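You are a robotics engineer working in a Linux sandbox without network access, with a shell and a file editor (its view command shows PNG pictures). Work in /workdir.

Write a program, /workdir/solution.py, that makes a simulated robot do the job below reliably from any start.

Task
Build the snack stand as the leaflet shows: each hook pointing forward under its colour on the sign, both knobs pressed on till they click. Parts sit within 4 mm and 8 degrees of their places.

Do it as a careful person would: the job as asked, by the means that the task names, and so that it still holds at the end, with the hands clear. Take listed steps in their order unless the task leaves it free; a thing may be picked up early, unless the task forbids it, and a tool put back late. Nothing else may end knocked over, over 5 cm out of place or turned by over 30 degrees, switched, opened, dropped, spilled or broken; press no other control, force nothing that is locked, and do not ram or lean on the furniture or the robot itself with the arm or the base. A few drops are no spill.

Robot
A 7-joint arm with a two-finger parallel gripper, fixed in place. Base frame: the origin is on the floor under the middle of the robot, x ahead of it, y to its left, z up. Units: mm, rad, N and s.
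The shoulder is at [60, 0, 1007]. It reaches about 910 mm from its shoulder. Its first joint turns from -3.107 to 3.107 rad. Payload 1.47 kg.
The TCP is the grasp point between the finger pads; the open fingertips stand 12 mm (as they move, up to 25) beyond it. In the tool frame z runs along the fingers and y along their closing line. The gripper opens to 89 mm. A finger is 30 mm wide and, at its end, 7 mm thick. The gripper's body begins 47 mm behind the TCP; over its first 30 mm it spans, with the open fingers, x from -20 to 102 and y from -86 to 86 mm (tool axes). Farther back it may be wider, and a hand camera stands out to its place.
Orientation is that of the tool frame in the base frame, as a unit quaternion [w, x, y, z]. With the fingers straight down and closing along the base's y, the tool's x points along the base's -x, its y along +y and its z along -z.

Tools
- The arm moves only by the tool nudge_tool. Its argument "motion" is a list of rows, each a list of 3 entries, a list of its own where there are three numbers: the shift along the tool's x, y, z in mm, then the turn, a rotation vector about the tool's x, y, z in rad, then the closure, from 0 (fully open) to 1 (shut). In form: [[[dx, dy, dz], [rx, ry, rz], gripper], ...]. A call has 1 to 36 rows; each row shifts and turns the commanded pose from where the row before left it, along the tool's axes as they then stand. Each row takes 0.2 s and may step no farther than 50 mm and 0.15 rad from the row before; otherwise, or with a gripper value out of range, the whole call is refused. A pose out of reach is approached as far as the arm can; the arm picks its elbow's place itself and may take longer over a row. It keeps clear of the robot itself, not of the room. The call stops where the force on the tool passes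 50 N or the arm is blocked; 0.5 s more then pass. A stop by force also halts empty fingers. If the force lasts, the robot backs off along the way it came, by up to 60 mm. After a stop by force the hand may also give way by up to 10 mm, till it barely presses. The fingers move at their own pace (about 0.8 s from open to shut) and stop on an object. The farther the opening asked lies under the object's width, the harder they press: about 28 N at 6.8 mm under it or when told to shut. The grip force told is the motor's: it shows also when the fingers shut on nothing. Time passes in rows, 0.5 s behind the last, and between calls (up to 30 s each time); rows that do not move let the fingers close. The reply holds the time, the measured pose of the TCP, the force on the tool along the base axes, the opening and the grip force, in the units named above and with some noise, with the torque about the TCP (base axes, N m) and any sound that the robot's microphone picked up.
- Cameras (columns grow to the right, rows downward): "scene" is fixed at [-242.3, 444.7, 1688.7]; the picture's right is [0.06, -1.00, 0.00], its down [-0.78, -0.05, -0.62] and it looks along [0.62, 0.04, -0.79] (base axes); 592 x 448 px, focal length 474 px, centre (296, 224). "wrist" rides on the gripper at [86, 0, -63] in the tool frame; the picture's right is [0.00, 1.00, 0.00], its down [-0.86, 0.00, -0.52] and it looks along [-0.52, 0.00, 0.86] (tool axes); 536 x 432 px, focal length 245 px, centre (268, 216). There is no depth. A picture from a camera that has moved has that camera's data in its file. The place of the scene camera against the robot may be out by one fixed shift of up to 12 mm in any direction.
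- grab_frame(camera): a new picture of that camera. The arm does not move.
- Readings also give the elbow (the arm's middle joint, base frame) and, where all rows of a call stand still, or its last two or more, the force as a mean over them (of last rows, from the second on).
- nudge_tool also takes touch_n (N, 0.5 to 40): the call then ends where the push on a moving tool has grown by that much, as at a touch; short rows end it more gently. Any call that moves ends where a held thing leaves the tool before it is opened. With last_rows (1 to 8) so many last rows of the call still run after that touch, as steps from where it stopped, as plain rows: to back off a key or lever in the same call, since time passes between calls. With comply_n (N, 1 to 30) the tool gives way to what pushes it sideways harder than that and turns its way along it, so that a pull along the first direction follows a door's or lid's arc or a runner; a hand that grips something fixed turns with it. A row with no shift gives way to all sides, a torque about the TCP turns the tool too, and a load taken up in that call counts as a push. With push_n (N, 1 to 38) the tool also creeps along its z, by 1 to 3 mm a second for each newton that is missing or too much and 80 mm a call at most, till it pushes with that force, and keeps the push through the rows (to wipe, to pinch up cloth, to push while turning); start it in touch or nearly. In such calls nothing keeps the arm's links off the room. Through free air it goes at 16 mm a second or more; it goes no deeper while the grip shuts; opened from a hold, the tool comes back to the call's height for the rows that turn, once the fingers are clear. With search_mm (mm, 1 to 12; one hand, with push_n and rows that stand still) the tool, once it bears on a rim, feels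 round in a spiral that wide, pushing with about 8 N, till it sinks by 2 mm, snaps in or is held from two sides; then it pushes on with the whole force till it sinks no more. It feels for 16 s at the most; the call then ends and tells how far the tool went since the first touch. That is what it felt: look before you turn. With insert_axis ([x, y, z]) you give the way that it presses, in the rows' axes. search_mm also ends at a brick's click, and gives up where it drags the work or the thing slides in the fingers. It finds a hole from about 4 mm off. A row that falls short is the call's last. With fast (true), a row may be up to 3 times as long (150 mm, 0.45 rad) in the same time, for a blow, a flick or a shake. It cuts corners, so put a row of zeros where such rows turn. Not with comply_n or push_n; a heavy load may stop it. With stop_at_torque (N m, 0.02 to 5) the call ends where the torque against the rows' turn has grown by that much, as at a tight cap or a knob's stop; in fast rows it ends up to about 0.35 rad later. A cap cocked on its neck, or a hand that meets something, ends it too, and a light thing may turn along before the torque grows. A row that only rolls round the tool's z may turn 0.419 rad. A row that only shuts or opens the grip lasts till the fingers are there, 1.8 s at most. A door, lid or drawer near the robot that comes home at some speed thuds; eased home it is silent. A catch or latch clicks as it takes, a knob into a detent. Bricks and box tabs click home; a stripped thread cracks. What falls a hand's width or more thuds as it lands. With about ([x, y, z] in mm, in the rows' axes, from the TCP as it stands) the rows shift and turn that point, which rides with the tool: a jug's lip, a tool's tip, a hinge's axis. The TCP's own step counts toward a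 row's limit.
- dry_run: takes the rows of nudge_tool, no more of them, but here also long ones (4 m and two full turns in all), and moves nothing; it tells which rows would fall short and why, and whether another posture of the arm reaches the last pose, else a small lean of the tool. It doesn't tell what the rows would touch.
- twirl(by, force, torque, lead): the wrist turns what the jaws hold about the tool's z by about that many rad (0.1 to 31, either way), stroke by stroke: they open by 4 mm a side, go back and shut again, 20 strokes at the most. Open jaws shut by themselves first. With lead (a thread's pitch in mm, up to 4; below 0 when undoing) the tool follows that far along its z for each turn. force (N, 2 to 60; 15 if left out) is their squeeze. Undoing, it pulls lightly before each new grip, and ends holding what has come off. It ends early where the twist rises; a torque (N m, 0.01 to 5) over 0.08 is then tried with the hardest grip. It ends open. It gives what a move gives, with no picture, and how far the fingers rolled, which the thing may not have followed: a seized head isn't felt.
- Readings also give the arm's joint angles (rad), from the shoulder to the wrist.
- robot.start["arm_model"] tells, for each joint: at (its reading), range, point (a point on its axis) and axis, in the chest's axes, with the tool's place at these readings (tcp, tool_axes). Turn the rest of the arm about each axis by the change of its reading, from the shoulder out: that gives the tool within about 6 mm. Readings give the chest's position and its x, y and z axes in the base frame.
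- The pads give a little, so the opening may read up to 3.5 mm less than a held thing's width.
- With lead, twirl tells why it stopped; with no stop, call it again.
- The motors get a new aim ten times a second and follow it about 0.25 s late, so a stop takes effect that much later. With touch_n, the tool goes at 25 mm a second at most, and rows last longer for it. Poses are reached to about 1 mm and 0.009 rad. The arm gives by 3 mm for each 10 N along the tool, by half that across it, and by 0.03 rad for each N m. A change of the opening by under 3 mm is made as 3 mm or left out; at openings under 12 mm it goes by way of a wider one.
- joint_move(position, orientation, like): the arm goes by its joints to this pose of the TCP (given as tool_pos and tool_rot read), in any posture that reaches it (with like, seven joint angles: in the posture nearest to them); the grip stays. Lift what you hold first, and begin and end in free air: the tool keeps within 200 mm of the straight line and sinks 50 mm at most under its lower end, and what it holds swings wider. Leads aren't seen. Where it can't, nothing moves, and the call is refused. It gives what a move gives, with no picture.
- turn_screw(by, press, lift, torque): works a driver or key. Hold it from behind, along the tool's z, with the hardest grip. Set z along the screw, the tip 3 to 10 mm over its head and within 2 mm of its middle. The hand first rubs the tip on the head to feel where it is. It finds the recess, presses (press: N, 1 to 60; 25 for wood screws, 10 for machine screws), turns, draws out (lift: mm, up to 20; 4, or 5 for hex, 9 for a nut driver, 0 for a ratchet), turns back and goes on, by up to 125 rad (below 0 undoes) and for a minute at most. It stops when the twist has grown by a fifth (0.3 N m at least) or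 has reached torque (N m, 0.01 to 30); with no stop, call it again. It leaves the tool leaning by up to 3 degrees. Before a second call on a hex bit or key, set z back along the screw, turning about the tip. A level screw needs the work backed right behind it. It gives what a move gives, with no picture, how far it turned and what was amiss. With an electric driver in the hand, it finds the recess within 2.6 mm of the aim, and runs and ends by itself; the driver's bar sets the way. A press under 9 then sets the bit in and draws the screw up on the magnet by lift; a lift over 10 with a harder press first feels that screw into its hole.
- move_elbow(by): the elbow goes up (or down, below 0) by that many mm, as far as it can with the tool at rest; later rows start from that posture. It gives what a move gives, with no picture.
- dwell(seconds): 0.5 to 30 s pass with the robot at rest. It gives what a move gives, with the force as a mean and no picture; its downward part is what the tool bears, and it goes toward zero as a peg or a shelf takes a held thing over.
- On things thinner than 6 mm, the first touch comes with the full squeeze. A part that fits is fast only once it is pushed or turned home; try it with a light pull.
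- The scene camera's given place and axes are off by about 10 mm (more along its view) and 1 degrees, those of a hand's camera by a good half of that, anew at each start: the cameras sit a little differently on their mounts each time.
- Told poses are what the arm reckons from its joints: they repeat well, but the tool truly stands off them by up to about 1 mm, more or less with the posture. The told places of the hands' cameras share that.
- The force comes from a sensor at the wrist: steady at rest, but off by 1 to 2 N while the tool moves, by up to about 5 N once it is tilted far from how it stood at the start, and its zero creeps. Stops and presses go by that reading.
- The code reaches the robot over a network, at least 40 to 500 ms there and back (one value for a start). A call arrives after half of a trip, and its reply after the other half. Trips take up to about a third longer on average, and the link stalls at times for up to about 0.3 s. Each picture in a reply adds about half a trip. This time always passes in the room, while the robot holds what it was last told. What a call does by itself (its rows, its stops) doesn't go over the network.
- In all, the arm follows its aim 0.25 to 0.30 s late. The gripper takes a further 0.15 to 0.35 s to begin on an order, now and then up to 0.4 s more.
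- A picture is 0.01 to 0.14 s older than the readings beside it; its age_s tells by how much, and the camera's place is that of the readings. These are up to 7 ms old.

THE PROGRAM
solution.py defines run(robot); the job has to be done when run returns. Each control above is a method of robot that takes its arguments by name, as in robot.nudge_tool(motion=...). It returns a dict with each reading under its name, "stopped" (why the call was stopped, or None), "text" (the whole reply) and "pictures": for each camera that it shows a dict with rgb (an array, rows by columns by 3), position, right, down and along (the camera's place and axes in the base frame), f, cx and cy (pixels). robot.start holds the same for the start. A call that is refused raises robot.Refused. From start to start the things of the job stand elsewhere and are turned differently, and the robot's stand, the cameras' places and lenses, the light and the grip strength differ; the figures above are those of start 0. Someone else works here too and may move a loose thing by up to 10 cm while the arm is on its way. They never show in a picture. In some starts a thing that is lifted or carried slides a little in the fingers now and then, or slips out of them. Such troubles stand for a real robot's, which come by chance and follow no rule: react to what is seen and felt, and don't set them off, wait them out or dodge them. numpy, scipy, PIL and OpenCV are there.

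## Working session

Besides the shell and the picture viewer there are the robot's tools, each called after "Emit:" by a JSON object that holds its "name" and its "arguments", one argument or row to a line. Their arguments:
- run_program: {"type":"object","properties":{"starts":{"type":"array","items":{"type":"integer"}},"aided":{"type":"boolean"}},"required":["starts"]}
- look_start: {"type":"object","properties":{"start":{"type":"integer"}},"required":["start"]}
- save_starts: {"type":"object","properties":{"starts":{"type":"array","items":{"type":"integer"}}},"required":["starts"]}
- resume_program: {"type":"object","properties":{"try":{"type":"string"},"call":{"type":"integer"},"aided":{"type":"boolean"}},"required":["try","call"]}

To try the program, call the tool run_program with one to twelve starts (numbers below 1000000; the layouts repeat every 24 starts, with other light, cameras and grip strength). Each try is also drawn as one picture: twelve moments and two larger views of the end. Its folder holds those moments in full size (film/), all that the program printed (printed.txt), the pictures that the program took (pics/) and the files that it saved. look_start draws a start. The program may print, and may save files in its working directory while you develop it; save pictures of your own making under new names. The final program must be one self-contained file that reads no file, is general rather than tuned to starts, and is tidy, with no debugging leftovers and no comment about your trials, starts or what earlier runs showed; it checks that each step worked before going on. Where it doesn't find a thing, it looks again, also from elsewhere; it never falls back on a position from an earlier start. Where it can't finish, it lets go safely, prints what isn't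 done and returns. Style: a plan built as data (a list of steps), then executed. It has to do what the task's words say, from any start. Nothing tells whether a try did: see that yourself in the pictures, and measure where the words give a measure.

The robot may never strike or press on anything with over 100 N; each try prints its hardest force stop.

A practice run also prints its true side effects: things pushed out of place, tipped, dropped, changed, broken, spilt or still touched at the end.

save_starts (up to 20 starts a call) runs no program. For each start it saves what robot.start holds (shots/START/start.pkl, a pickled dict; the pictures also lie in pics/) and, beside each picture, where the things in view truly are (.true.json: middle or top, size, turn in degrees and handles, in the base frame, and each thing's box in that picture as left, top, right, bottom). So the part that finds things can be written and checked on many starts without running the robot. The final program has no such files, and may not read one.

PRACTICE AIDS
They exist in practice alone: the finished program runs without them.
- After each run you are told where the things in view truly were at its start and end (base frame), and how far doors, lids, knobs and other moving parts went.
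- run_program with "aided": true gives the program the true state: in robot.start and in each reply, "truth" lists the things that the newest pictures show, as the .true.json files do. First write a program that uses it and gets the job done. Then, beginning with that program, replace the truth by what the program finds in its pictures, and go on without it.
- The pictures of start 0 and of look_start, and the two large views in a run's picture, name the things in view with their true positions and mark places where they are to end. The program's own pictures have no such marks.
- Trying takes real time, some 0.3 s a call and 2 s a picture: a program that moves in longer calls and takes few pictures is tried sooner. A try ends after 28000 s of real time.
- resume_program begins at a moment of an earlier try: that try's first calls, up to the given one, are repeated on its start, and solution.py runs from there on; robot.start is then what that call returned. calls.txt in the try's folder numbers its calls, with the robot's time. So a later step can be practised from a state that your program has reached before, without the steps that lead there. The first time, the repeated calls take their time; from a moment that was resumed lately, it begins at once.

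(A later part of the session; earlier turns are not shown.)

```bash
cd /workdir/dev; head -c 29000 p7_job.py
```

```text
# ---------------------------------------------------------------- the job

SURE, SEEN, FAINT, CHANCE = 0.5, 0.4, 0.28, 0.22
TABLE_AREA = np.array([(-560, -190), (560, 260)])
SWEEP = [(-290, -40), (0, -60), (290, -40), (-170, 120), (170, 120)]
HOPS = [(0, 0), (0, 1.3), (0, -1.3), (1.5, 0), (-1.5, 0), (0, 2.6), (0, -2.6)]
PATCH = Shape([Block((-130, -90, 0), (130, 90, 1))])
STAND_FRONT = Shape([Block((-135, STAND_Y - 20, RAIL_SEAT), (135, STAND_Y - 19, KNOB_SEAT))])


class Part(Body):
    """A part of the kit. Its pose is None while it is lost; views are those it was last seen in."""

    def __init__(self, kind, kept=None):
        super().__init__(kind.shape, None)
        self.kind, self.kept, self.views, self.fallen = kind, kept, [], False


@dataclass(eq=False)
class Seat:
    """A part's place in the stand. It goes on over the given points of other seats."""
    name: str
    part: Part
    spot: tuple
    over: list = field(default_factory=list)
    give: float = 0.0
    hue: float = None
    filled: bool = False


def hue_of(views, points, others):
    """The hue, as an angle, that the points show in the views; None where none shows them."""
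    colours = np.vstack([sample(view.soft, view.project(points)[None])[0][view.shows(points, others)]
                         for view in views])
    if len(colours) < len(points) / 2:
        return None
    red, green, blue = (colours / (colours.sum(1, keepdims=True) + 20)).mean(0)
    return math.atan2(math.sqrt(3) * (green - blue), 2 * red - green - blue)


def patch_of(xs, ys, zs):
    return np.array(list(itertools.product(xs, ys, zs)), float)


HOOK_FACES = np.vstack([patch_of((-11.2, 11.2), (-5, 0, 5), (-4, -8)), patch_of((-6, 0, 6), (-5, 0, 5), [0.4]),
                        patch_of((-6, 0, 6), (-10, 10), (-6, -12))])


class Job:
    """What is known of the room, and the work done in it."""

    def __init__(self, robot, seats):
        self.arm, self.seats = Arm(robot), seats
        self.board = self.leaflet = self.camera = self.grasp = None
        self.leaflet_at, self.overview = LEAFLET_AT, []

    # ------------------------------------------------------------ getting about

    @property
    def parts(self):
        return [seat.part for seat in self.seats]

    @property
    def held(self):
        return next((part for part in self.parts if part.held), None)

    def place(self, seat):
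        return self.board.pose @ frame(seat.spot)

    def others(self, part=None):
        """The board, the leaflet and all other parts whose poses are known."""
        return [self.board, self.leaflet, *(p for p in self.parts if p.pose is not None and p is not part)]

    def world(self, part=None):
        return World(self.board.pose, [body for body in self.others(part)[1:] if not body.held])

    def hand(self):
        opening = round(self.arm.opening)
        return hand_hull(opening, opening) + self.held.hull if self.held else hand_hull(opening, opening)

    def travel(self, goal):
        """Goes to a pose by a clear route; tells whether there was one."""
        hand, world = self.hand(), self.world()
        corners = route(self.arm.pose, goal, hand, world)
        for corner in corners or ():
            if world.room(hand, self.arm.pose)[0] > 15:
                self.arm.straighten()
            self.arm.move(corner)
        return corners is not None

    def reach(self, goal):
        """Goes to a pose, by way of home if the joints have to be unwound; tells whether it got there."""
        for attempt in range(3):
            if attempt > 1 or (self.arm.twist > 1.5 and not self.held):
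                self.go_home()
            with suppress(FellShort):
                return self.travel(goal)
        return False

    def go(self, goal):
        if not self.reach(goal):
            raise Trouble("no clear way for the arm")

    def home(self):
        return self.board.pose @ frame((0, -60, 360), tool_axes(math.pi / 2, 0.45))

    def go_home(self):
        """Goes high over the board, and takes the posture with the elbow up."""
        for _ in range(3):
            with suppress(FellShort):
                if self.travel(self.home()):
                    break
                self.arm.rise(20, 5, touch_n=4)
        if self.arm.twist > 0.7 and self.world().room(self.hand(), self.arm.pose, 50)[0] >= 50:
            self.arm.swing_to(self.home())

    # ------------------------------------------------------------ looking

    def look(self):
        self.camera = self.arm.look()
        return self.camera

    def look_at(self, body, earlier=(), others=None, side=np.zeros(3)):
        """A picture of a body from close by, and from another side than the earlier ones."""
        others = self.others(body) if others is None else others
        nearest = 140 + 0.8 * body.shape.radius
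        eyes = [view.eye for view in earlier]
        for tool in viewpoints(self.camera, body, others, self.hand(), self.world(), nearest, eyes, side)[:8]:
            if self.reach(tool):
                return self.look()
        raise Trouble("no way to a viewpoint")

    def look_down(self, spot, earlier):
        return self.look_at(Body(PATCH, self.board.pose @ frame((*spot, 6))), earlier, self.others()[1:])

    def find_board(self, views, heights, area):
        guesses = [guess for z in heights for guess in
                   scan(views, [], BOARD_PLAN, [frame()], frame(z * UP), area, 4, 3, lambda points: 0)]
        boards = [Body(BOARD, pose) for _, pose in sorted(guesses, key=lambda guess: -guess[0])[:8]]
        for board in boards:
            fit(views, [board], [Freedom(board, (15, 15, 20), (0.015, 0.015, 0.03))], reach=10)
        self.board = max(boards, key=lambda board: support(views, board)[0])
        self.board.pose = frame(self.board.pose[:3, 3]) @ spin(bearing_of(self.board.pose[:3, 0]))
        self.lay_out()

    def lay_out(self):
        """Takes the leaflet and the parts that have holders to be where the board has them."""
        self.leaflet = Body(LEAFLET, self.board.pose @ self.leaflet_at)
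        for part in self.parts:
            part.pose = part.kept and self.board.pose @ frame(part.kept)

    def find_leaflet(self, views):
        for slack in (15, 4):
            freedom = Freedom(self.leaflet, (slack, slack / 3, 0), (0, 0, 0.015), axes=self.board.pose[:3, :3])
            fit(views, [self.leaflet], [freedom], [self.board], slack + 2)
        self.leaflet_at = inverse(self.board.pose) @ self.leaflet.pose

    def calibrate(self, views, reach):
        """Fits the board's pose and the wrist camera's mount together."""
        freedoms = [Freedom(self.arm.mount, [6] * 3, [0.008] * 3), Freedom(self.board, [6] * 3, (0, 0, 0.01))]
        fit(views, [self.board], freedoms, self.others(), reach)
        self.lay_out()

    def survey(self):
        """Finds the board, first in the scene picture and then from all sides with the wrist camera."""
        scene = self.arm.picture("scene", Mount())
        self.find_board([scene], range(660, 861, 30), [(-300, -800), (850, 800)])
        self.find_leaflet([scene])
        self.arm.rise(max(0, self.home()[2, 3] - self.arm.pose[2, 3]), 30)
        self.arm.swing_to(self.home()) or self.arm.move(self.home())
        views, (*middle, height) = [self.look()], self.board.pose[:3, 3]
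        self.find_board(views, height + np.arange(-40, 41, 20), np.add(middle, [[-90], [90]]))
        for spot in SWEEP + SWEEP[:3]:
            views.append(self.look_down(spot, views[1:]))
            self.calibrate(views, 16)
        self.calibrate(views, 5)
        if support(views, self.board, self.others())[0] < SEEN:
            raise Trouble("the board is not found")
        fit([scene], [self.board], [Freedom(scene.mount, [10] * 3, [0.015] * 3)], self.others(), 20)
        self.find_leaflet([scene, *views])
        lenses = [inverse(view.tool) @ view.told for view in views]
        self.arm.lens = reduce(lambda mean, k: blend(mean, lenses[k], 1 / (k + 1)), range(len(lenses)), lenses[0])
        self.overview = views[1:]

    def refit(self, part, views, slack=2.5):
        """Fits a part that stands in the room; gives the share and the count of its edges that show."""
        size = np.ptp(part.shape.corners, axis=0)
        turns = np.minimum(0.12, 2 * slack / np.sqrt(dot(size, size) - size ** 2))
        fit(views, [part], [Freedom(part, [slack] * 3, turns, part.shape.middle)], self.others(part))
        return support(views, part, self.others(part))

    def guesses(self, part, views, area):
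        """Poses within an area where the views suggest a part, and where there is room for it."""
        found = scan(views, self.others(part), part.shape, part.kind.rests, self.board.pose, area, 1.5, count=4)
        return [pose for _, pose in found if part.shape.hull.gaps(pose, self.world(part).things)[0] > -5]

    def likeliest(self, part, views, poses, handicap=0.0):
        """Fits a part from each pose and keeps the best, the first being favoured; gives its support."""
        tries = []
        for part.pose in poses:
            share, count = self.refit(part, views)
            tries.append(((share - CHANCE - handicap * bool(tries)) * count, share, part.pose))
        _, share, part.pose = max(tries, key=lambda t: t[0])
        return share

    def identify(self, part):
        """Looks at where a part is thought to be; tells whether it is there or lies close by."""
        thought, expected, views = part.pose, bool(part.views), []
        area = apply(inverse(self.board.pose), part.middle)[:2] + [[-110], [110]]
        for _ in range(2):
            views.append(self.look_at(part, views))
            views.append(self.look_at(part, views))
            share = self.likeliest(part, views, [thought])
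            if share < SURE or not expected:
                poses = [thought, *self.guesses(part, views, area)[:5]]
                poses += [turned_about(pose, part.shape.middle, math.pi) for pose in poses]
                share = self.likeliest(part, views, poses, 0.08 * expected)
            if share > SEEN or (share < FAINT and not expected):
                break
        stayed = expected and norm(part.middle - apply(thought, part.shape.middle)) < 6
        part.views = views if share > (FAINT if stayed else SEEN) else []
        return bool(part.views)

    def locate(self, part):
        """Makes sure of a part's pose; where it is not as thought, searches the table."""
        self.arm.set_opening(FULL_OPENING)
        if part.pose is not None and self.identify(part):
            return
        tried = []
        for _ in range(3):
            part.pose, views, self.overview = None, self.overview, []
            if not views:
                self.go_home()
                for spot in SWEEP:
                    views.append(self.look_down(spot, views))
            fresh = (pose for pose in self.guesses(part, views, TABLE_AREA)
                     if all(norm((pose - other)[:3, 3]) > 40 for other in tried))
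            for part.pose in itertools.islice(fresh, 3):
                tried.append(part.pose)
                if self.identify(part):
                    self.overview = views
                    return
        part.pose = None
        raise Missing(f"a {part.kind.name} is not found")

    def take_stock(self):
        """Finds the loose parts."""
        for part in self.parts:
            if part.kept:
                part.views = self.overview
        for part in self.parts:
            if part.pose is None:
                self.locate(part)
        self.overview = []

    def read_sign(self):
        """Reads the colour of the sign's field over each hook's seat."""
        sign = next(part for part in self.parts if part.kind is SIGNS)
        seats, views = [seat for seat in self.seats if seat.part.kind is HOOKS], []
        self.locate(sign)
        for _ in range(4):
            views.append(self.look_at(sign, views, side=-sign.pose[:3, 1]))
            fields = [patch_of(seat.spot[0] + np.linspace(-30, 30, 9), [-3], (27, 44, 61)) for seat in seats]
            hues = [hue_of(views, apply(sign.pose, points), self.others()) for points in fields]
            if None not in hues and all(abs(wrap(a - b)) > 0.35 for a, b in itertools.combinations(hues, 2)):
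                for seat, hue in zip(seats, hues):
                    seat.hue = hue
                return
        raise Trouble("the sign's colours do not show")

    def facing(self, seat):
        """Of the poses that look alike for a seat's part, the one that is most as the seat has it."""
        poses = seat.part.pose @ seat.part.kind.twins
        return poses[distance(self.place(seat), poses).argmin()]

    def seated(self, seat):
        """Whether a part, as last seen, sits in its seat."""
        off = inverse(self.place(seat)) @ self.facing(seat)
        off[2, 3] -= np.clip(off[2, 3], 0, seat.give)
        return norm(off[:3, 3]) < 3.2 and norm(rotvec(off)) < 0.14

    def check(self, kinds):
        """Looks some kinds of parts over; one that is out of its seat is fitted again if it lies open."""
        views, stand = [], Body(STAND_FRONT, self.board.pose)
        for _ in range(2):
            views.append(self.look_at(stand, views, side=-self.board.pose[:3, 1]))
        for seat in self.seats:
            part, known = seat.part, seat.part.pose
            if part.kind in kinds and not (self.likeliest(part, views, [known]) > SEEN and self.seated(seat)):
                part.pose, part.views = known, views
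                if not (self.identify(part) and self.seated(seat)):
                    seat.filled = self.seats[-1].filled
                    part.pose = known if seat.filled else part.pose
                    raise Trouble(f"the {seat.name} is not seen in its place")

    # ------------------------------------------------------------ handling

    def widest(self, pinch, tool, part):
        """An opening that leaves the fingers room, both to the part and to all else."""
        gaps = {wider: self.world(part).room(pinch.hull(wider, APPROACH), tool, 8)[0] for wider in (0, 8, 16)}
        return pinch.width + pinch.room + max(wider for wider in gaps if gaps[wider] > gaps[0] - 0.5)

    def approach(self, part, tool):
        """Goes to a pose close to a part, and makes sure that the part has not been moved meanwhile."""
        self.go(tool)
        before, view = part.middle, self.look()
        self.refit(part, [*part.views, view])
        if support([view], part, self.others(part))[0] < FAINT:
            if not self.identify(part) or norm(part.middle - before) > 5:
                raise Trouble(f"the {part.kind.name} is not where it was")
            self.go(tool)

    def pick(self, part, transfer):
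        """Takes a part, and lifts it clear."""
        back, before = frame(-APPROACH * UP), part.pose
        opening = self.widest(transfer.pinch, transfer.take, part)
        self.arm.set_opening(opening)
        self.approach(part, transfer.take @ back)
        point = transfer.take @ inverse(transfer.grip) @ frame(transfer.pinch.point)
        take = shifted(transfer.take, ((part.pose @ inverse(before) @ point)[:3, 3] - point[:3, 3]) * [1, 1, 0.5])
        self.arm.move(take @ back)
        if not self.arm.move(take, stride=4, touch_n=4) and distance(self.arm.pose, take) > 3:
            self.arm.move(take @ back)
            raise Trouble(f"the fingers met something on the way to the {part.kind.name}")
        self.arm.set_opening(0)
        if not -3.6 < self.arm.opening - transfer.pinch.width < 2:
            self.arm.set_opening(opening)
            self.arm.move(take @ back)
            raise Trouble(f"the fingers did not close on the {part.kind.name}")
        rise = self.world(part).clear_height(part.shape, part.pose) + STANDOFF
        part.pose, part.held, part.views, self.grasp = inverse(transfer.grip), True, [], transfer
        self.arm.clicked = False
        if not self.arm.rise(rise, 5, touch_n=12):
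            raise Trouble(f"the {part.kind.name} does not lift")

    def refit_held(self, part):
        """Looks how the part sits in the fingers; gives the picture, and how far the part was off."""
        view, tries, taken = self.look(), [], inverse(self.grasp.grip)
        stiff = min(0.04, 1 / part.shape.radius)
        for start, slack, handicap in ((taken, 1, 0), (part.pose, 1, 0.02), (part.pose, 7, 0.05)):
            trial = Body(part.shape, start, True)
            pivot = apply(inverse(start) @ taken, self.grasp.pinch.point)
            freedom = Freedom(trial, (slack, 0.6, 0.7 * slack), (stiff, slack / 45, stiff), pivot, np.eye(3))
            fit([view], [trial], [freedom], self.others(part), 5 + 3 * slack)
            share, count = support([view], trial, self.others(part))
            tries.append(((share - CHANCE - handicap) * count, trial.pose))
        before, part.pose = part.pose, max(tries, key=lambda t: t[0])[1]
        return view, distance(before, part.pose, part.shape.radius)

    def misplacement(self, over, view):
        """How the points that a part goes on over stand off their places: a shift and a turn on the level."""
        if not over:
            return frame()
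        wanted, found = [], []
        for seat, point in over:
            trial = Body(seat.part.shape, self.facing(seat))
            fit([view], [trial], [Freedom(trial, (1, 1, 0.3), (0, 0, 0.004))], self.others(seat.part), 5)
            wanted.append(apply(self.place(seat), point))
            found.append(apply(trial.pose, point))
        yaw = wrap(bearing_of(found[-1] - found[0]) - bearing_of(wanted[-1] - wanted[0]))
        return frame(np.mean(found, 0) * [1, 1, 0]) @ spin(yaw) @ frame(np.mean(wanted, 0) * [-1, -1, 0])

    def lower(self, part, goal, rise):
        """Lowers a part, slowly where it enters and where it lands, till it bears; gives the height left."""
        def height():
            return (self.arm.pose @ part.pose)[2, 3] - goal[2, 3]

        for end, stride in ((max(rise - 16, 8), 1.6), (8, 5), (-9, 1.6)):
            way = height() - end
            if way > 0 and not self.arm.rise(-way, stride, touch_n=4):
                break
        return height()

    def put(self, part, goal, over=(), give=0.0):
        """Carries the held part over a goal, lines it up by sight, lowers it and lets go."""
        rise = self.world().clear_height(part.shape, goal)
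        above = shifted(goal, (rise + STANDOFF) * UP)
        if self.reach(shifted(above, -50 * self.board.pose[:3, 1] * bool(rise > 10)) @ inverse(part.pose)):
            self.refit_held(part)
        for hop in HOPS:
            for _ in range(3):
                self.go(above @ inverse(part.pose))
                view, off = self.refit_held(part)
                if off < 3:
                    break
            target = shifted(self.misplacement(over, view) @ goal, self.board.pose[:3, :2] @ hop)
            tool = shifted(target, rise * UP) @ inverse(part.pose)
            self.arm.move(tool, stride=4, touch_n=4)
            entries = [apply(self.place(seat), point) for seat, point in over] or [target[:3, 3]]
            entries = np.array(entries) * [1, 1, 0] + target[2, 3] * UP
            self.arm.line_up(tool, apply(part.pose @ inverse(target), entries))
            if self.lower(part, goal, rise) < give + 4:
                return self.let_go(part, goal)
            self.arm.rise(above[2, 3] - (self.arm.pose @ part.pose)[2, 3], 8)
        raise Trouble(f"the {part.kind.name} does not go in")

    def let_go(self, part, pose):
        self.arm.set_opening(self.widest(self.grasp.pinch, self.arm.pose, part))
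        part.pose, part.held, part.views = pose, False, [self.camera]
        self.arm.move(self.arm.aim @ frame(-APPROACH * UP), stride=12)

    def set_aside(self, part, goals, later):
        """Puts a part down where the goals will be easy to reach from."""
        self.locate(part)
        detour = best_detour(part.kind, part.pose, goals, self.world(part), later)
        if detour.goal is None:
            raise Trouble(f"no grip on the {part.kind.name}")
        self.pick(part, detour)
        self.put(part, detour.goal)

    def secure_knobs(self):
        """Brings in any knob that might roll off the board, or could not be taken once the stand is up."""
        stand = [Body(seat.part.shape, self.place(seat)) for seat in self.seats if seat.part.kind is not KNOBS]
        later = World(self.board.pose, [self.leaflet, *stand])
        for seat in self.seats[len(stand):]:
            part, goals = seat.part, self.place(seat) @ KNOBS.twins
            inside = (np.abs(apply(inverse(self.board.pose), part.middle)[:2]) < BOARD_HALF - 22).all()
            if not inside or best_transfer(KNOBS, part.pose, goals, later).cost > AWKWARD:
                self.set_aside(part, goals, later)

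    def free(self, part, goals):
        """Sets aside a loose part that bars the way to this one."""
        loose = [seat for seat in self.seats if not seat.filled and seat.part is not part and seat.part.views]
        for seat in sorted(loose, key=lambda seat: norm(seat.part.middle - part.middle)):
            world = World(self.board.pose, [body for body in self.others(part)[1:] if body is not seat.part])
            if best_detour(part.kind, part.pose, goals, world, world).goal is not None:
                return self.set_aside(seat.part, self.place(seat) @ seat.part.kind.twins, self.world(seat.part))
        raise Trouble(f"no grip on the {part.kind.name}")

    def find_for(self, seat):
        """Locates the part for a seat; hooks change seats till this one has the hook of its colour."""
        for _ in range(6):
            part = seat.part
            self.locate(part)
            if part.kind is not HOOKS:
                return part
            hue = hue_of(part.views, apply(part.pose, HOOK_FACES), self.others())
            if hue is not None:
                empty = [other for other in self.seats if other.part.kind is HOOKS and not other.filled]
                match = min(empty, key=lambda other: abs(wrap(other.hue - hue)))
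                seat.part, match.part = match.part, part
                if match is seat:
                    return part
        raise Trouble(f"no hook has the colour for the {seat.name}")

    def install(self, seat):
        """Brings a part to its seat, by way of another grip where one grip cannot do it."""
        for _ in range(5):
            part, place = self.find_for(seat), self.place(seat)
            if self.seated(seat):
                seat.filled = True
                return
            kind, world, goals = part.kind, self.world(part), place @ part.kind.twins
            transfer = best_transfer(kind, part.pose, goals, world)
            if transfer.cost > AWKWARD:
                detour = best_detour(kind, part.pose, goals, world, world, [place @ spin(math.pi)])
                transfer = min(transfer, detour, key=cost_of)
            if transfer.goal is None:
                self.free(part, goals)
                continue
            self.pick(part, transfer)
            onto_stand = norm((transfer.goal - place)[:2, 3]) < 1
            self.put(part, transfer.goal, seat.over if onto_stand else (), seat.give)
        raise Trouble(f"the {seat.name} does not stay in its place")

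    def press(self, seat):
        """Presses a knob straight down with the side of the shut fingers, harder and harder, till it clicks."""
        if not self.arm.clicked:
            tool = pressing_pose(apply(seat.part.pose, KNOB_LENGTH * UP), self.world(seat.part))
            if tool is None:
                raise Trouble(f"no way to press the {seat.name}")
            self.arm.set_opening(0)
            self.go(shifted(tool, 15 * UP))
            self.arm.line_up(shifted(tool, 15 * UP), [np.zeros(3)])
            if not self.arm.move(shifted(tool, -6 * UP), stride=1.5, touch_n=3):
                for force in (14, 22, 30, 35, 38):
                    if not self.arm.clicked:
                        self.arm.bear_down(force)
                self.arm.bear_down(1)
            self.arm.rise(20, 4)
        if not self.arm.clicked:
            self.locate(seat.part)
            seat.filled = self.seated(seat)
            raise Trouble(f"the {seat.name} did not click")
        self.arm.clicked = False

    def regroup(self):
        """Gets ready for a step: puts back a part that is still held, and goes home."""
        part = self.held
        if part and self.arm.opening < self.grasp.pinch.width - 3.6:
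            self.lose(part)
        elif part:
            self.put(part, self.grasp.take @ inverse(self.grasp.grip))
        if self.arm.lens is not None:
            self.go_home()
        for part in self.parts:
            if part.fallen:
                self.locate(part)
                part.fallen = False

    def lose(self, part):
        """Takes a part that left the fingers to be back in place if it was over one, else on the ground below."""
        pose = self.arm.pose @ part.pose
        places = [self.grasp.take @ inverse(self.grasp.grip), self.grasp.goal]
        below = shifted(pose, -self.world().heights(pose, part.shape.corners).min() * UP)
        part.pose = next((place for place in places if norm((place - pose)[:2, 3]) < 6), below)
        part.held, part.fallen, self.overview = False, True, []

    def leave(self):
        """Ends with empty fingers and the hand clear; what cannot be put back is set down where it is."""
        with suppress(Trouble):
            self.regroup()
        with suppress(Trouble):
            if part := self.held:
                self.arm.rise(-400, 5, touch_n=4)
                self.let_go(part, self.arm.pose @ part.pose)
            if self.arm.lens is not None:
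                self.go_home()


# ---------------------------------------------------------------- the plan

@dataclass(eq=False)
class Step:
    """An act of the job with its arguments. A step that gave a seat its part is undone if the part leaves."""
    what: str
    act: Callable
    args: tuple = ()
    seat: Seat = None
    tries: int = 7
    vital: bool = True


def make_seats():
    """The stand's seats in the leaflet's order."""
    tip, names = (0, 0, POST_LENGTH), ("left", "right")
    posts = [Seat(f"{name} post", Part(POSTS, kept), (x, STAND_Y, POST_SEAT))
             for name, kept, x in zip(names, POSTS_KEPT, SIDES)]
    tips = [(post, tip) for post in posts]
    rail = Seat("rail", Part(RAILS), (0, STAND_Y, RAIL_SEAT), tips)
    hooks = [Seat(f"{name} hook", Part(HOOKS, kept), (x, STAND_Y, HOOK_SEAT), [(rail, (x, 0, RAIL_HEIGHT))])
             for name, kept, x in zip(("left", "middle", "right"), HOOKS_KEPT, FIELDS)]
    sign = Seat("sign", Part(SIGNS, SIGN_KEPT), (0, STAND_Y, SIGN_SEAT), tips)
    knobs = [Seat(f"{name} knob", Part(KNOBS), (x, STAND_Y, KNOB_SEAT), [over], give=3)
             for name, x, over in zip(names, SIDES, tips)]
    return [*posts, rail, *hooks, sign, *knobs]


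def make_plan(seats):
    def fitting(kind):
        return [Step(f"fit the {seat.name}", Job.install, (seat,), seat) for seat in seats if seat.part.kind is kind]

    def pressing(seat):
        return Step(f"press the {seat.name} on", Job.press, (seat,), seat, tries=3, vital=False)

    return [Step("find the board", Job.survey, tries=3),
            Step("find the parts", Job.take_stock, tries=3),
            Step("secure the knobs", Job.secure_knobs, vital=False),
            Step("read the sign", Job.read_sign),
            *fitting(POSTS), *fitting(RAILS), *fitting(HOOKS),
            Step("check the hooks", Job.check, ([HOOKS],)),
            *fitting(SIGNS),
            *(step for fitted in fitting(KNOBS) for step in (fitted, pressing(fitted.seat))),
            Step("check the stand", Job.check, ([RAILS, HOOKS, SIGNS, KNOBS],), tries=2)]


def execute(job, plan):
    """Does the first step that is not done, till none is left or a vital one has no tries left."""
    done = []
    while (step := next((s for s in plan if s not in done and (s.tries > 0 or s.vital)), None)) and step.tries > 0:
        step.tries -= 1
        try:
            job.regroup()
            step.act(job, *step.args)
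            done.append(step)
        except Trouble as trouble:
            print(f"{step.what}: {trouble}")
            step.tries -= 2 * isinstance(trouble, Missing)
        done = [s for s in done if not s.seat or s.seat.filled]
    job.leave()
    return [step for step in plan if step not in done]


def run(robot):
    seats = make_seats()
    undone = execute(Job(robot, seats), make_plan(seats))
    print("not done: " + ", ".join(step.what for step in undone) if undone else "the stand is built")
```

```bash
cd /workdir/dev; cat trace.py debug.py env.py tools.py t_plan.py mkresume.py tr.sh; cat /tmp/sub.py /tmp/hist.py; ls ../runs | tail -30
```

```text
# ---- dev tracing
_run=run
def _rel(job,p):
    d=inverse(job.board.pose)@p; return f"{d[:3,3].round(1).tolist()} {(rotvec(d)*1000).round().astype(int).tolist()}"
_names={'post':'stand post','rail':'hook rail','hook':'packet hook','sign':'snack sign','knob':'end knob'}
def _truth(job,part,pose):
    T=[t for t in (job.arm.robot.truth or []) if t['name']==_names[part.kind.name]]
    if not T or pose is None: return ''
    m=apply(pose,part.shape.middle); t=min(T,key=lambda t:norm(m-t['centre']))
    return f"| est-true {(job.board.pose[:3,:3].T@(m-t['centre'])).round(1).tolist()} true {apply(inverse(job.board.pose),t['centre']).round().tolist()} yaw {t['yaw']} tilt {t['tilt']}"
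def _wrap(cls,name,after,before=None):
    f=getattr(cls,name)
    def g(self,*a,**k):
        if before: before(self,*a,**k)
        r=f(self,*a,**k)
        if after: after(self,r,*a,**k)
        return r
    setattr(cls,name,g)
def _state(job,tag):
    _pk.dump(dict(board=job.board.pose,leaflet=job.leaflet.pose,mount=job.arm.mount.pose,lens=job.arm.lens,parts=[(p.kind.name,p.pose,p.held) for p in job.parts],views=[[v.n for v in p.views] for p in job.parts],overview=[v.n for v in job.overview],tag=tag,step=getattr(job,'step',None),closure=job.arm.closure,filled=[s.filled for s in job.seats],hues=[s.hue for s in job.seats]),open(f's{job.arm.robot.n:03d}_{tag}.pkl','wb'))
_wrap(Arm,'look',lambda a,v:setattr(v,'n',a.robot.n))
_wrap(Job,'find_board',lambda j,r,v,*a:print('BOARD',j.board.pose[:3,3],'yaw %.4f'%bearing_of(j.board.pose[:3,0]),'support %.2f'%support(v,j.board)[0]))
_wrap(Job,'calibrate',lambda j,r,v,*a:print('CAL',j.board.pose[:3,3],'yaw %.4f'%bearing_of(j.board.pose[:3,0]),'mount',j.arm.mount.pose[:3,3],rotvec(j.arm.mount.pose)*1000,'support %.2f'%support(v,j.board,j.others())[0]))
_wrap(Job,'survey',lambda j,r:(print('LEAFLET',_rel(j,j.leaflet.pose),'lens',j.arm.lens[:3,3]),_state(j,'survey')))
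_wrap(Job,'identify',lambda j,r,p:(print('IDENT',p.kind.name,r,_rel(j,p.pose),[round(float(support([v],p,j.others(p))[0]),2) for v in p.views],_truth(j,p,p.pose)),_state(j,'ident')))
_wrap(Job,'refit',lambda j,r,p,v,*a:print('      refit',p.kind.name,'%.2f/%d'%r,_rel(j,p.pose)))
_wrap(Job,'refit_held',lambda j,r,p:(print('HELD',p.kind.name,'off %.1f'%r[1],'vs grip',(p.pose@j.grasp.grip)[:3,3],rotvec(p.pose@j.grasp.grip)*1000,'%.2f/%d'%support([r[0]],p,j.others(p)),_truth(j,p,r[0].tool@p.pose)),_state(j,'held')))
_wrap(Job,'misplacement',lambda j,r,over,v:over and print('MISPLACED',[(j.board.pose[:3,:3].T@(apply(r@j.place(s),q)-apply(j.place(s),q)))[:2].round(1).tolist() for s,q in over]))
_wrap(Job,'lower',lambda j,r,p,g,rise:print('LOWERED left %.1f of %.0f'%(r,rise),_rel(j,j.arm.pose@p.pose)))
_wrap(Job,'pick',None,lambda j,p,t:print('PICK',p.kind.name,'cost %.1f'%t.cost,t.pinch.point,'spot',apply(inverse(t.grip),t.pinch.point).round().tolist(),'tilt %.2f -> %.2f'%(tilt_of(t.take),tilt_of(t.goal@t.grip)),'goal',_rel(j,t.goal)))
_wrap(Job,'find_leaflet',lambda j,r,v:print('LEAFLET',_rel(j,j.leaflet.pose),support(v,j.leaflet,[j.board])))
_wrap(Job,'go_home',None,lambda j:print('HOME twist %.1f'%j.arm.twist))
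_wrap(Job,'read_sign',lambda j,r:print('HUES',[s.hue and round(s.hue,2) for s in j.seats]))
_mk=make_plan
def make_plan(seats):
    plan=_mk(seats)
    for st in plan:
        def act(job,*a,st=st,f=st.act):
            job.step=st.what; print('=====',st.what,'call',job.arm.robot.n,'cpu %.0f'%_time.process_time())
            if job.arm.lens is not None: _state(job,'step')
            return f(job,*a)
        st.act=act
    return plan
_print=print
def print(*a,**k):
    with open('trace.txt','a') as f: _print(*a,file=f)
    if a and not str(a[0]).startswith((' ','BOARD','CAL','LEAF','IDENT','HELD','MISPL','LOWER','PICK','HUE','HOME','=====')): _print(*a)
def run(robot):
    try: _run(Spy(robot))
    except Exception:
        import traceback; print(traceback.format_exc())


import pickle as _pk, time as _time
np.set_printoptions(suppress=True,precision=2,linewidth=200)
class Spy:
    def __init__(s,r):
        s.r=r; s.start=r.start; s.Refused=r.Refused; s.n=0; s.last=r.start; s.truth=r.start.get('truth'); s.tag=''; s.quiet=False
    def __getattr__(s,name):
        f=getattr(s.r,name)
        def call(**k):
            o=f(**k); s.n+=1
            if o.get('truth'): s.truth=o['truth']
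            if name=='grab_frame':
                o2=dict(o); o2['tool']=pose_in(s.last); o2['opening']=s.last['opening']; _pk.dump(o2,open(f'p{s.n:03d}.pkl','wb')); print(f'  #{s.n} picture',k['camera'])
            elif 'tool_pos' in o and name!='dry_run':
                s.last=o
                known=('time_s','tool_pos','tool_rot','ft_force','moment','opening','finger_force','joint angles','elbow','chest','joints allow','mean force')
                extra=[l.replace('the force on the tool changed by as much as was asked; the commanded pose now lies on the row\'s line, as far along as the tool got','TOUCH') for l in o['text'].split('\n') if not l.startswith(known)]
                opt={a:b for a,b in k.items() if a not in('motion','position','orientation','like')}
                if not s.quiet: print(f"  #{s.n} {name[:5]}{len(k.get('motion',[]))} {opt or ''} t={o['time_s']} p={o['tool_pos']} F={o['ft_force']} M={o['moment']} o={o['opening']}/{o['finger_force']} q={np.round(o['joint angles'],1).tolist()} ez={o['elbow'][2]:.0f}",*extra)
            return o
        return call
for f in sorted(__import__('glob').glob('/workdir/dev/p[0-9]_*.py'))+['/workdir/dev/tools.py']: exec(compile(open(f).read(),f,'exec'))
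import pickle,json,sys,glob,time
np.set_printoptions(suppress=True,precision=2,linewidth=170)
def pose_of(r):
    w,x,y,z=r['tool_rot']; return frame(r['tool_pos'],Rotation.from_quat([x,y,z,w]).as_matrix())
def load_start(n): return pickle.load(open(f'/workdir/shots/{n}/start.pkl','rb'))
def load_view(f,mount,cam='wrist',smount=None):
    o=pickle.load(open(f,'rb'))
    if cam not in o['pictures']: cam='scene'; mount=smount or Mount()
    cp=lambda p:frame(p['position'],Rotation.from_matrix(np.array([p['right'],p['down'],p['along']]).T).as_matrix())
    if 'tool' in o: T=o['tool']
    else:
        s0=load_start(int(f.split('_start')[1].split('/')[0]))
        T=cp(o['pictures'][cam])@inverse(cp(s0['pictures']['wrist']))@pose_of(s0)
    v=View(o['pictures'][cam],mount,T,o.get('opening',88.7)); v.truth=o.get('truth'); v.name=f; v.cam=cam; return v
def draw(view,bodies,others=(),box=None,scale=2,gamma=.7,spacing=3):
    im=(255*(np.clip(view.rgb,0,255)/255)**gamma).astype(np.uint8)[:,:,::-1]
    x0,y0,x1,y1=box or (0,0,im.shape[1],im.shape[0])
    im=cv2.copyMakeBorder(im,400,400,400,400,cv2.BORDER_CONSTANT)[y0+400:y1+400,x0+400:x1+400]
    im=cv2.resize(im,None,fx=scale,fy=scale,interpolation=cv2.INTER_CUBIC)
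    for b in bodies:
        pts,px,n=view.edges(b,[*bodies,*others],spacing)
        for p in px:
            q=((p-[x0,y0]+.5)*scale-.5)*16
            cv2.circle(im,(int(q[0]),int(q[1])),int(16*(1 if scale>2.5 else .6)),(0,0,255),-1,cv2.LINE_AA,4)
    return im
def zoom(view,bodies,at,r=40,size=400,others=(),**k):
    c=np.clip(np.round(view.project(np.array([at],float))[0]).astype(int),-100,600)
    return draw(view,bodies,others,(c[0]-r,c[1]-r,c[0]+r,c[1]+r),size/(2*r),**k)
def label(im,t):
    im=np.ascontiguousarray(im); cv2.putText(im,str(t),(3,13),0,.45,(0,255,255),1,cv2.LINE_AA); return im
def sheet(ims,cols=3,out='/workdir/v/m.png'):
    h=max(i.shape[0] for i in ims); w=max(i.shape[1] for i in ims); rows=(len(ims)+cols-1)//cols
    M=np.zeros((rows*h,cols*w,3),np.uint8)
    for k,i in enumerate(ims): M[k//cols*h:k//cols*h+i.shape[0],k%cols*w:k%cols*w+i.shape[1]]=i
    cv2.imwrite(out,M)
def truth_of(start): return json.load(open(f'/workdir/shots/{start%24}/pics/000_scene.true.json'))['things']
def true_board(start):
    T=truth_of(start)
    sg=[t for t in T if t['name']=='snack sign'][0]; yaw=math.radians(sg['yaw']); U=turn(UP*yaw)[:,0]; V=turn(UP*yaw)[:,1]
    O=np.array(sg['centre'],float)+295*U-60*V
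    u,v=round(O@U/10)*10,round(O@V/5)*5
    return frame(u*U+v*V+749*UP,turn(UP*yaw))
def rel(B,p):
    d=inverse(B)@p; return d[:3,3].round(1).tolist(),(rotvec(d)*1000).round().astype(int).tolist()
KINDS={k.name:k for k in (POSTS,RAILS,HOOKS,SIGNS,KNOBS)}
def load_state(f):
    s=pickle.load(open(f,'rb')); d=f.rsplit('/',1)[0]
    class S: pass
    o=S(); o.raw=s; o.mount=Mount(s['mount']); o.board=Body(BOARD,s['board']); o.leaflet=Body(LEAFLET,s['leaflet'])
    o.parts=[Body(KINDS[n].shape,p,h) for n,p,h in s['parts']]
    def view(n):
        v=load_view(f'{d}/p{n:03d}.pkl',o.mount)
        if s['lens'] is not None: v.tool=v.told@inverse(s['lens'])
        v.n=n; return v
    o.view=view
    o.others=lambda p=None:[o.board,o.leaflet]+[q for q in o.parts if q.pose is not None and q is not p]
    return o
exec(open('/workdir/dev/env.py').read())
def setup(n,flip=0):
    B=true_board(n); T=truth_of(n)
    fixed=[Body(LEAFLET,B@shifted(LEAFLET_AT,[{17:2.4,22:15,5:-21,6:21}.get(n,0),{17:-2.6}.get(n,0),0]))]
    parts=[(POSTS,Body(POST,B@frame(a))) for a in POSTS_KEPT]
    for t in T:
        if t['name']=='hook rail': parts.append((RAILS,Body(RAIL,frame([*t['centre'][:2],t['centre'][2]-11],turn(UP*math.radians(t['yaw']))))))
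    parts+=[(HOOKS,Body(HOOK,B@frame(HOOKS_KEPT[k]))) for k in (2,0,1)]+[(SIGNS,Body(SIGN,B@frame(SIGN_KEPT)))]
    for t in T:
        if t['name']=='end knob':
            A=turn(UP*(math.radians(t['yaw'])+flip))@turn(Y*math.radians(t['tilt'])); parts.append((KNOBS,Body(KNOB,frame(np.array(t['centre'])+.3*UP-A[:,2]*14,A))))
    seats=[(x,STAND_Y,POST_SEAT) for x in SIDES]+[(0,STAND_Y,RAIL_SEAT)]+[(x,STAND_Y,HOOK_SEAT) for x in FIELDS]+[(0,STAND_Y,SIGN_SEAT)]+[(x,STAND_Y,KNOB_SEAT) for x in SIDES]
    return B,fixed,parts,seats
def desc(B,tool):
    t=inverse(B)@tool; lr=lean_and_roll(tool)
    return f"{t[:3,3].round().astype(int).tolist()} tilt {tilt_of(tool):.2f} roll {lr[3]-bearing_of(B[:3,1]):.1f} s={strain(tool):.1f}"
def show(B,kind,p,tr,W,tag=''):
    put=tr.goal@tr.grip
    r0,r1=W.clear_height(kind.shape,p)+10,W.clear_height(kind.shape,tr.goal)+10
    hull=hand_hull(tr.pinch.width,tr.pinch.width)+kind.shape.hull.at(inverse(tr.grip))
    r=route(shifted(tr.take,r0*UP),shifted(put,r1*UP),hull,W)
    print(f"   {tag}{kind.name} c={tr.cost:.1f} {tr.pinch.point if kind is not KNOBS else (tr.pinch.room,tr.pinch.skew)} | {desc(B,tr.take)} | {desc(B,put)} route {None if r is None else len(r)}")
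if __name__=='__main__':
  for n in map(int,sys.argv[1:]):
    B,fixed,parts,seats=setup(n%100,math.pi*(n>=100)); print('START',n,len(parts),B[:3,3].round())
    later=World(B,fixed+[Body(k.shape,B@frame(s)) for (k,_),s in zip(parts,seats) if k is not KNOBS])
    for (kind,p),seat in list(zip(parts,seats))[7:]:
        goals=B@frame(seat)@kind.twins
        if not (np.abs(apply(inverse(B),p.middle)[:2])<BOARD_HALF-22).all() or best_transfer(kind,p.pose,goals,later).cost>7:
            W=World(B,fixed+[q for _,q in parts if q is not p]); d=best_detour(kind,p.pose,goals,W,later)
            if d.goal is None: print('   EARLY NONE',rel(B,p.pose))
            else: show(B,kind,p.pose,d,W,'early '); p.pose=d.goal
    for (kind,p),seat in zip(parts,seats):
        if kind is KNOBS or (kind in (RAILS,SIGNS) and n<100):
            W=World(B,fixed+[q for _,q in parts if q is not p]); goals=B@frame(seat)@kind.twins
            for _ in range(3):
                tr=best_transfer(kind,p.pose,goals,W)
                if tr.cost>7:
                    d=best_detour(kind,p.pose,goals,W,W,[B@frame(seat)@spin(math.pi)])
                    if d.cost<tr.cost: show(B,kind,p.pose,d,W,'detour '); p.pose=d.goal; continue
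                if tr.goal is None: print('   NONE',kind.name,rel(B,p.pose))
                elif tr.cost>1.5: show(B,kind,p.pose,tr,W)
                break
        p.pose=B@frame(seat)
        if kind is KNOBS:
            t=pressing_pose(apply(p.pose,30*UP),World(B,fixed+[q for _,q in parts if q is not p])); print('      press',t is not None and desc(B,t))
"""mkresume.py RUN CALL [extra.py]: a dev build that goes on from the last saved state at or before CALL"""
import sys,glob,pickle,base64,subprocess,re
run,call=sys.argv[1],int(sys.argv[2])
fs=[f for f in glob.glob(f'/workdir/runs/{run}/s[0-9]*.pkl') if int(re.search(r'/s(\d+)_',f).group(1))<=call]
import os
f=max(fs,key=lambda f:(int(re.search(r'/s(\d+)_',f).group(1)),os.path.getmtime(f))); s=pickle.load(open(f,'rb')); print(f,s.get('step'))
code=f'''
import base64 as _b
_S=_pk.loads(_b.b64decode({base64.b64encode(pickle.dumps(s))!r}))
def _restore(robot):
    seats=make_seats(); job=Job(robot,seats); s=_S
    job.board=Body(BOARD,s['board']); job.leaflet=Body(LEAFLET,s['leaflet']); job.arm.mount.pose=s['mount']; job.arm.lens=s['lens']
    job.arm.closure=s.get('closure',0.0); job.look()
    for k,(seat,(n,p,h)) in enumerate(zip(seats,s['parts'])):
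        seat.part.pose,seat.part.held=p,h; seat.part.views=[job.camera] if s['views'][k] else []
        if 'filled' in s: seat.filled,seat.hue=s['filled'][k],s['hues'][k]
    return job,seats
def _go(robot):
    job,seats=_restore(robot); plan=make_plan(seats); names=[p.what for p in plan]
    undone=execute(job,plan[names.index(_S['step']):])
    print("not done:",[u.what for u in undone])
def _run(robot): _go(robot)
'''
open('/tmp/resume.py','w').write(code)
subprocess.run(['/workdir/dev/build.sh','/tmp/resume.py',*sys.argv[3:]])
#!/bin/bash
# tr.sh run pattern n : trace lines from the first match of pattern on, compact
grep -v "refit\|picture" /workdir/runs/$1/trace.txt | sed -n "/$2/,\$p" | head -${3:-40} | sed -e 's/ M=\[[^]]*\]//' -e "s/{'touch_n': \([0-9.]*\)}/T\1/" -e 's/, /,/g' -e 's/  */ /g' | cut -c1-${4:-210}
def sub(f,*pairs):
    f='/workdir/dev/'+f; s=open(f).read()
    for a,b in pairs:
        assert s.count(a)==1,(f,s.count(a),a)
        s=s.replace(a,b)
    open(f,'w').write(s)
def cut(f,start,end,new):
    """replace from the start marker up to (not including) the end marker"""
    f='/workdir/dev/'+f; s=open(f).read()
    assert s.count(start)==1,(s.count(start),start)
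    i=s.index(start); j=s.index(end,i+len(start)) if end else len(s)
    open(f,'w').write(s[:i]+new+s[j:])
import sys,pickle,glob
d=sys.argv[1]; name=sys.argv[2]; last=None
for f in sorted(glob.glob(d+'/p[0-9]*.pkl')):
    o=pickle.load(open(f,'rb'))
    T=[(t['centre'],t['yaw'],t['tilt']) for t in o.get('truth') or [] if t['name']==name]
    if T!=last and T: print(f[-8:],o.get('time_s'),o['tool'][:3,3].round(),T); last=T
003_start3
004_start2
005_start0
006_start17
006_start2
006_start5
007_start1
008_start2
009_start0
009_start2
010_start0
010_start2
011_start0
011_start2
012_start0
013_start0
014_start0
015_start0
016_start0
017_start0
018_start0
018_start17
018_start19
018_start3
```

```bash
cd /workdir/dev; ls ../runs/018_start17/s0[0-9][0-9]_* | head -30; grep -n "IDENT knob\|=====" ../runs/018_start17/trace.txt | head -30; python3 /tmp/hist.py ../runs/018_start17 'end knob' | head -20
```

```text
../runs/018_start17/s022_survey.pkl
../runs/018_start17/s024_step.pkl
../runs/018_start17/s031_ident.pkl
../runs/018_start17/s037_ident.pkl
../runs/018_start17/s050_ident.pkl
../runs/018_start17/s068_ident.pkl
../runs/018_start17/s070_step.pkl
../runs/018_start17/s076_ident.pkl
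../runs/018_start17/s086_held.pkl
../runs/018_start17/s088_held.pkl
../runs/018_start17/s094_step.pkl
1:===== find the board call 0 cpu 0
41:===== find the parts call 24 cpu 11
82:IDENT knob True [137.2, -155.4, 11.2] [-1626, -863, -1618] [0.58, 0.53] | est-true [0.6, 0.5, -0.2] true [144.0, -144.0, 11.0] yaw -169.0 tilt 90
122:IDENT knob False [-76.3, 185.3, 11.2] [657, -2158, 355] [] | est-true [0.7, 0.4, 0.1] true [-86.0, 178.0, 2.0] yaw 27.0 tilt 90
155:IDENT knob True [-302.8, -121.7, 11.1] [-1077, -1277, -1089] [0.56, 0.35] | est-true [-219.2, -286.4, 8.8] true [-86.0, 178.0, 2.0] yaw 27.0 tilt 90
159:===== secure the knobs call 70 cpu 31
167:IDENT knob True [137.3, -155.3, 11.6] [-1622, -881, -1618] [0.54, 0.51] | est-true [0.6, 0.8, 0.1] true [144.0, -144.0, 11.0] yaw -169.0 tilt 90
192:===== read the sign call 94 cpu 48
206:===== fit the left post call 103 cpu 49
264:===== fit the right post call 146 cpu 52
309:===== fit the rail call 180 cpu 54
351:===== fit the left hook call 210 cpu 57
405:===== fit the middle hook call 248 cpu 61
449:===== fit the right hook call 280 cpu 64
489:===== check the hooks call 308 cpu 66
502:===== fit the sign call 316 cpu 67
546:===== fit the left knob call 348 cpu 70
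585:IDENT knob True [9.0, -112.6, 12.3] [-649, -1516, -599] [0.36, 0.37, 0.34, 0.37] | est-true [1.3, 0.2, -0.7] true [-2.0, -103.0, 12.0] yaw 179.0 tilt 90
618:IDENT knob False [-20.1, -199.8, 3.6] [-2001, -385, -2025] [] | est-true [78.8, -373.1, 1.4] true [-86.0, 178.0, 2.0] yaw 27.0 tilt 90
660:IDENT knob False [266.1, -216.9, 9.7] [-2625, -692, -1167] [] | est-true [361.2, -390.5, -2.2] true [-86.0, 178.0, 2.0] yaw 27.0 tilt 90
682:IDENT knob True [-71.1, 187.6, 1.3] [433, -1553, 424] [0.39, 0.44] | est-true [2.9, 1.9, -1.5] true [-86.0, 178.0, 2.0] yaw 27.0 tilt 90
683:===== fit the left knob call 410 cpu 81
705:IDENT knob True [-71.2, 187.6, 1.4] [425, -1559, 423] [0.42, 0.48] | est-true [2.7, 1.9, -1.4] true [-86.0, 178.0, 2.0] yaw 27.0 tilt 90
709:===== fit the left knob call 418 cpu 94
728:IDENT knob True [-71.3, 187.6, 1.5] [428, -1557, 438] [0.36, 0.48] | est-true [2.8, 1.8, -1.3] true [-86.0, 178.0, 2.0] yaw 27.0 tilt 90
732:===== fit the left knob call 424 cpu 106
751:IDENT knob True [-71.2, 187.4, 1.5] [438, -1546, 438] [0.38, 0.42] | est-true [2.9, 1.6, -1.2] true [-86.0, 178.0, 2.0] yaw 27.0 tilt 90
755:===== fit the left knob call 430 cpu 119
775:IDENT knob True [-71.4, 187.6, 1.4] [426, -1564, 419] [0.41, 0.48] | est-true [2.5, 2.0, -1.5] true [-86.0, 178.0, 2.0] yaw 27.0 tilt 90
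779:===== fit the left knob call 437 cpu 131
p001.pkl None [ 365.   97. 1090.] [([358.0, 195.0, 760.0], -169.0, 90), ([424.0, 586.0, 751.0], 27.0, 90)]
p086.pkl None [288. 332. 788.] [([288.0, 329.0, 775.0], -162.0, 90), ([424.0, 586.0, 751.0], 27.0, 90)]
p088.pkl None [287. 331. 787.] [([287.0, 328.0, 773.0], -98.0, 89), ([424.0, 586.0, 751.0], 27.0, 90)]
p097.pkl None [183. 573. 948.] [([284.0, 328.0, 761.0], 179.0, 90), ([424.0, 586.0, 751.0], 27.0, 90)]
p372.pkl None [208. 357. 848.] [([257.0, 97.0, 11.0], 40.0, 80), ([424.0, 586.0, 751.0], 27.0, 90)]
```

View /workdir/v/m.png

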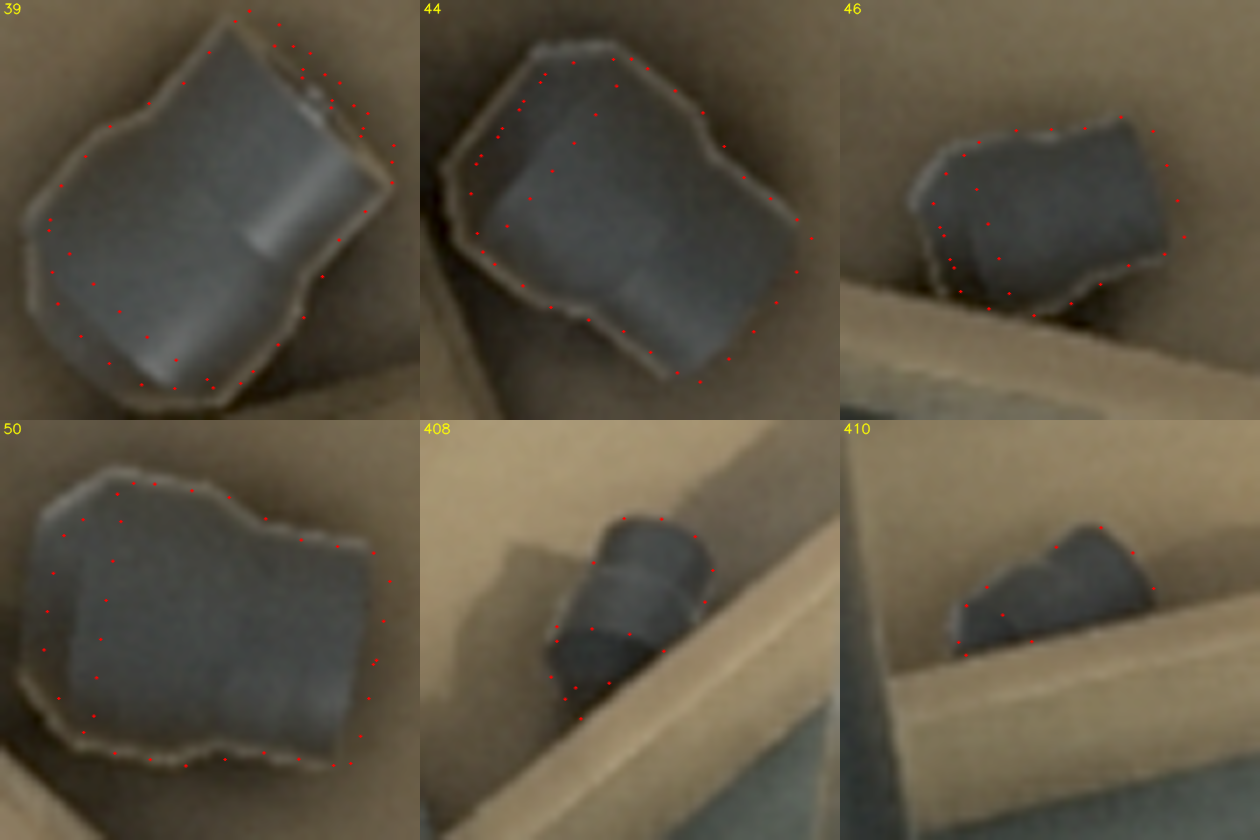

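```bash
cd /workdir/dev; sed -n 83,156p ../runs/018_start17/trace.txt | grep -v "nudge\|joint" | cut -c1-150
```

```text
  #39 picture wrist
  #44 picture wrist
      refit knob 0.24/154 [-92.1, 180.5, 14.2] [-2785, -644, -1186]
      refit knob 0.24/154 [-92.1, 180.5, 14.2] [-2785, -644, -1186]
      refit knob 0.32/142 [-88.7, 189.1, -3.9] [1362, -946, 1529]
      refit knob 0.29/149 [-78.7, 185.7, 16.0] [880, -2260, 321]
      refit knob 0.30/128 [-85.6, 178.3, -11.7] [128, -94, -2599]
      refit knob 0.24/138 [-90.8, 177.2, 18.4] [1130, 2808, 54]
      refit knob 0.13/133 [-75.9, 186.9, 17.1] [2665, -1545, 280]
      refit knob 0.32/157 [-76.0, 187.0, 15.2] [666, -2138, 396]
      refit knob 0.22/134 [-83.7, 167.2, -1.7] [-1024, -1371, -956]
      refit knob 0.24/164 [-93.9, 173.0, 11.9] [-2273, -875, -1403]
      refit knob 0.30/129 [-85.5, 178.3, -11.6] [-73, -98, 530]
      refit knob 0.24/137 [-90.7, 177.3, 18.7] [-2864, 1237, -140]
      refit knob 0.14/131 [-76.1, 186.7, 16.3] [1507, 2547, -114]
  #46 picture wrist
  #50 picture wrist
      refit knob 0.20/302 [-95.3, 175.8, 11.2] [-2419, -641, -1473]
      refit knob 0.20/302 [-95.3, 175.8, 11.2] [-2419, -641, -1473]
      refit knob 0.25/240 [-89.0, 188.7, -5.3] [1372, -949, 1542]
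      refit knob 0.19/272 [-92.2, 176.2, 13.6] [-2586, -1005, -1034]
      refit knob 0.25/234 [-89.4, 177.6, -14.9] [-72, 19, -2057]
      refit knob 0.20/243 [-88.6, 177.1, 14.5] [-2513, 1814, -55]
      refit knob 0.11/223 [-72.0, 169.9, 16.5] [1906, 2452, 37]
      refit knob 0.25/279 [-76.3, 185.3, 11.2] [657, -2158, 355]
      refit knob 0.24/238 [-83.2, 166.7, -5.0] [-913, -1393, -907]
      refit knob 0.24/284 [-76.4, 186.4, 14.1] [855, -2107, 329]
      refit knob 0.25/229 [-87.6, 176.0, -14.9] [-99, 37, 1080]
      refit knob 0.20/249 [-89.5, 177.7, 18.8] [1735, 2489, 72]
      refit knob 0.11/246 [-72.2, 174.7, 22.7] [2401, -1811, 198]
IDENT knob False [-76.3, 185.3, 11.2] [657, -2158, 355] [] | est-true [0.7, 0.4, 0.1] true [-86.0, 178.0, 2.0] yaw 27.0 tilt 90
HOME twist 0.4
  #54 picture wrist
  #57 picture wrist
  #59 picture wrist
  #62 picture wrist
  #64 picture wrist
  #66 picture wrist
  #68 picture wrist
      refit knob 0.04/151 [-367.8, -191.7, 4.2] [-2093, -235, -2106]
      refit knob 0.04/151 [-367.8, -191.7, 4.2] [-2093, -235, -2106]
      refit knob 0.14/77 [-450.9, -146.0, 2.7] [-1184, -1189, -1215]
      refit knob 0.25/152 [-405.3, -186.6, 5.7] [-1239, -1264, -1183]
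      refit knob 0.28/84 [-451.6, -187.3, -3.1] [1176, -1159, 1233]
      refit knob 0.55/72 [-302.8, -121.7, 11.1] [-1077, -1277, -1089]
      refit knob 0.14/140 [-277.7, -185.7, 17.3] [1253, -2167, 472]
      refit knob 0.05/155 [-341.8, -190.7, 4.5] [129, -1570, 110]
      refit knob 0.14/81 [-450.7, -118.2, 1.8] [1211, -1265, 1172]
      refit knob 0.14/121 [-405.7, -159.1, -3.6] [1156, -1146, 1255]
      refit knob 0.18/58 [-452.0, -215.1, 0.5] [-1243, -1250, -1183]
      refit knob 0.27/66 [-306.0, -93.8, 10.3] [1340, -1124, 1336]
      refit knob 0.10/144 [-287.3, -204.3, 17.2] [-2222, -1248, -1008]
IDENT knob True [-302.8, -121.7, 11.1] [-1077, -1277, -1089] [0.56, 0.35] | est-true [-219.2, -286.4, 8.8] true [-86.0, 178.0, 2.0] yaw 27.0 tilt 90
HOME twist 0.5
```

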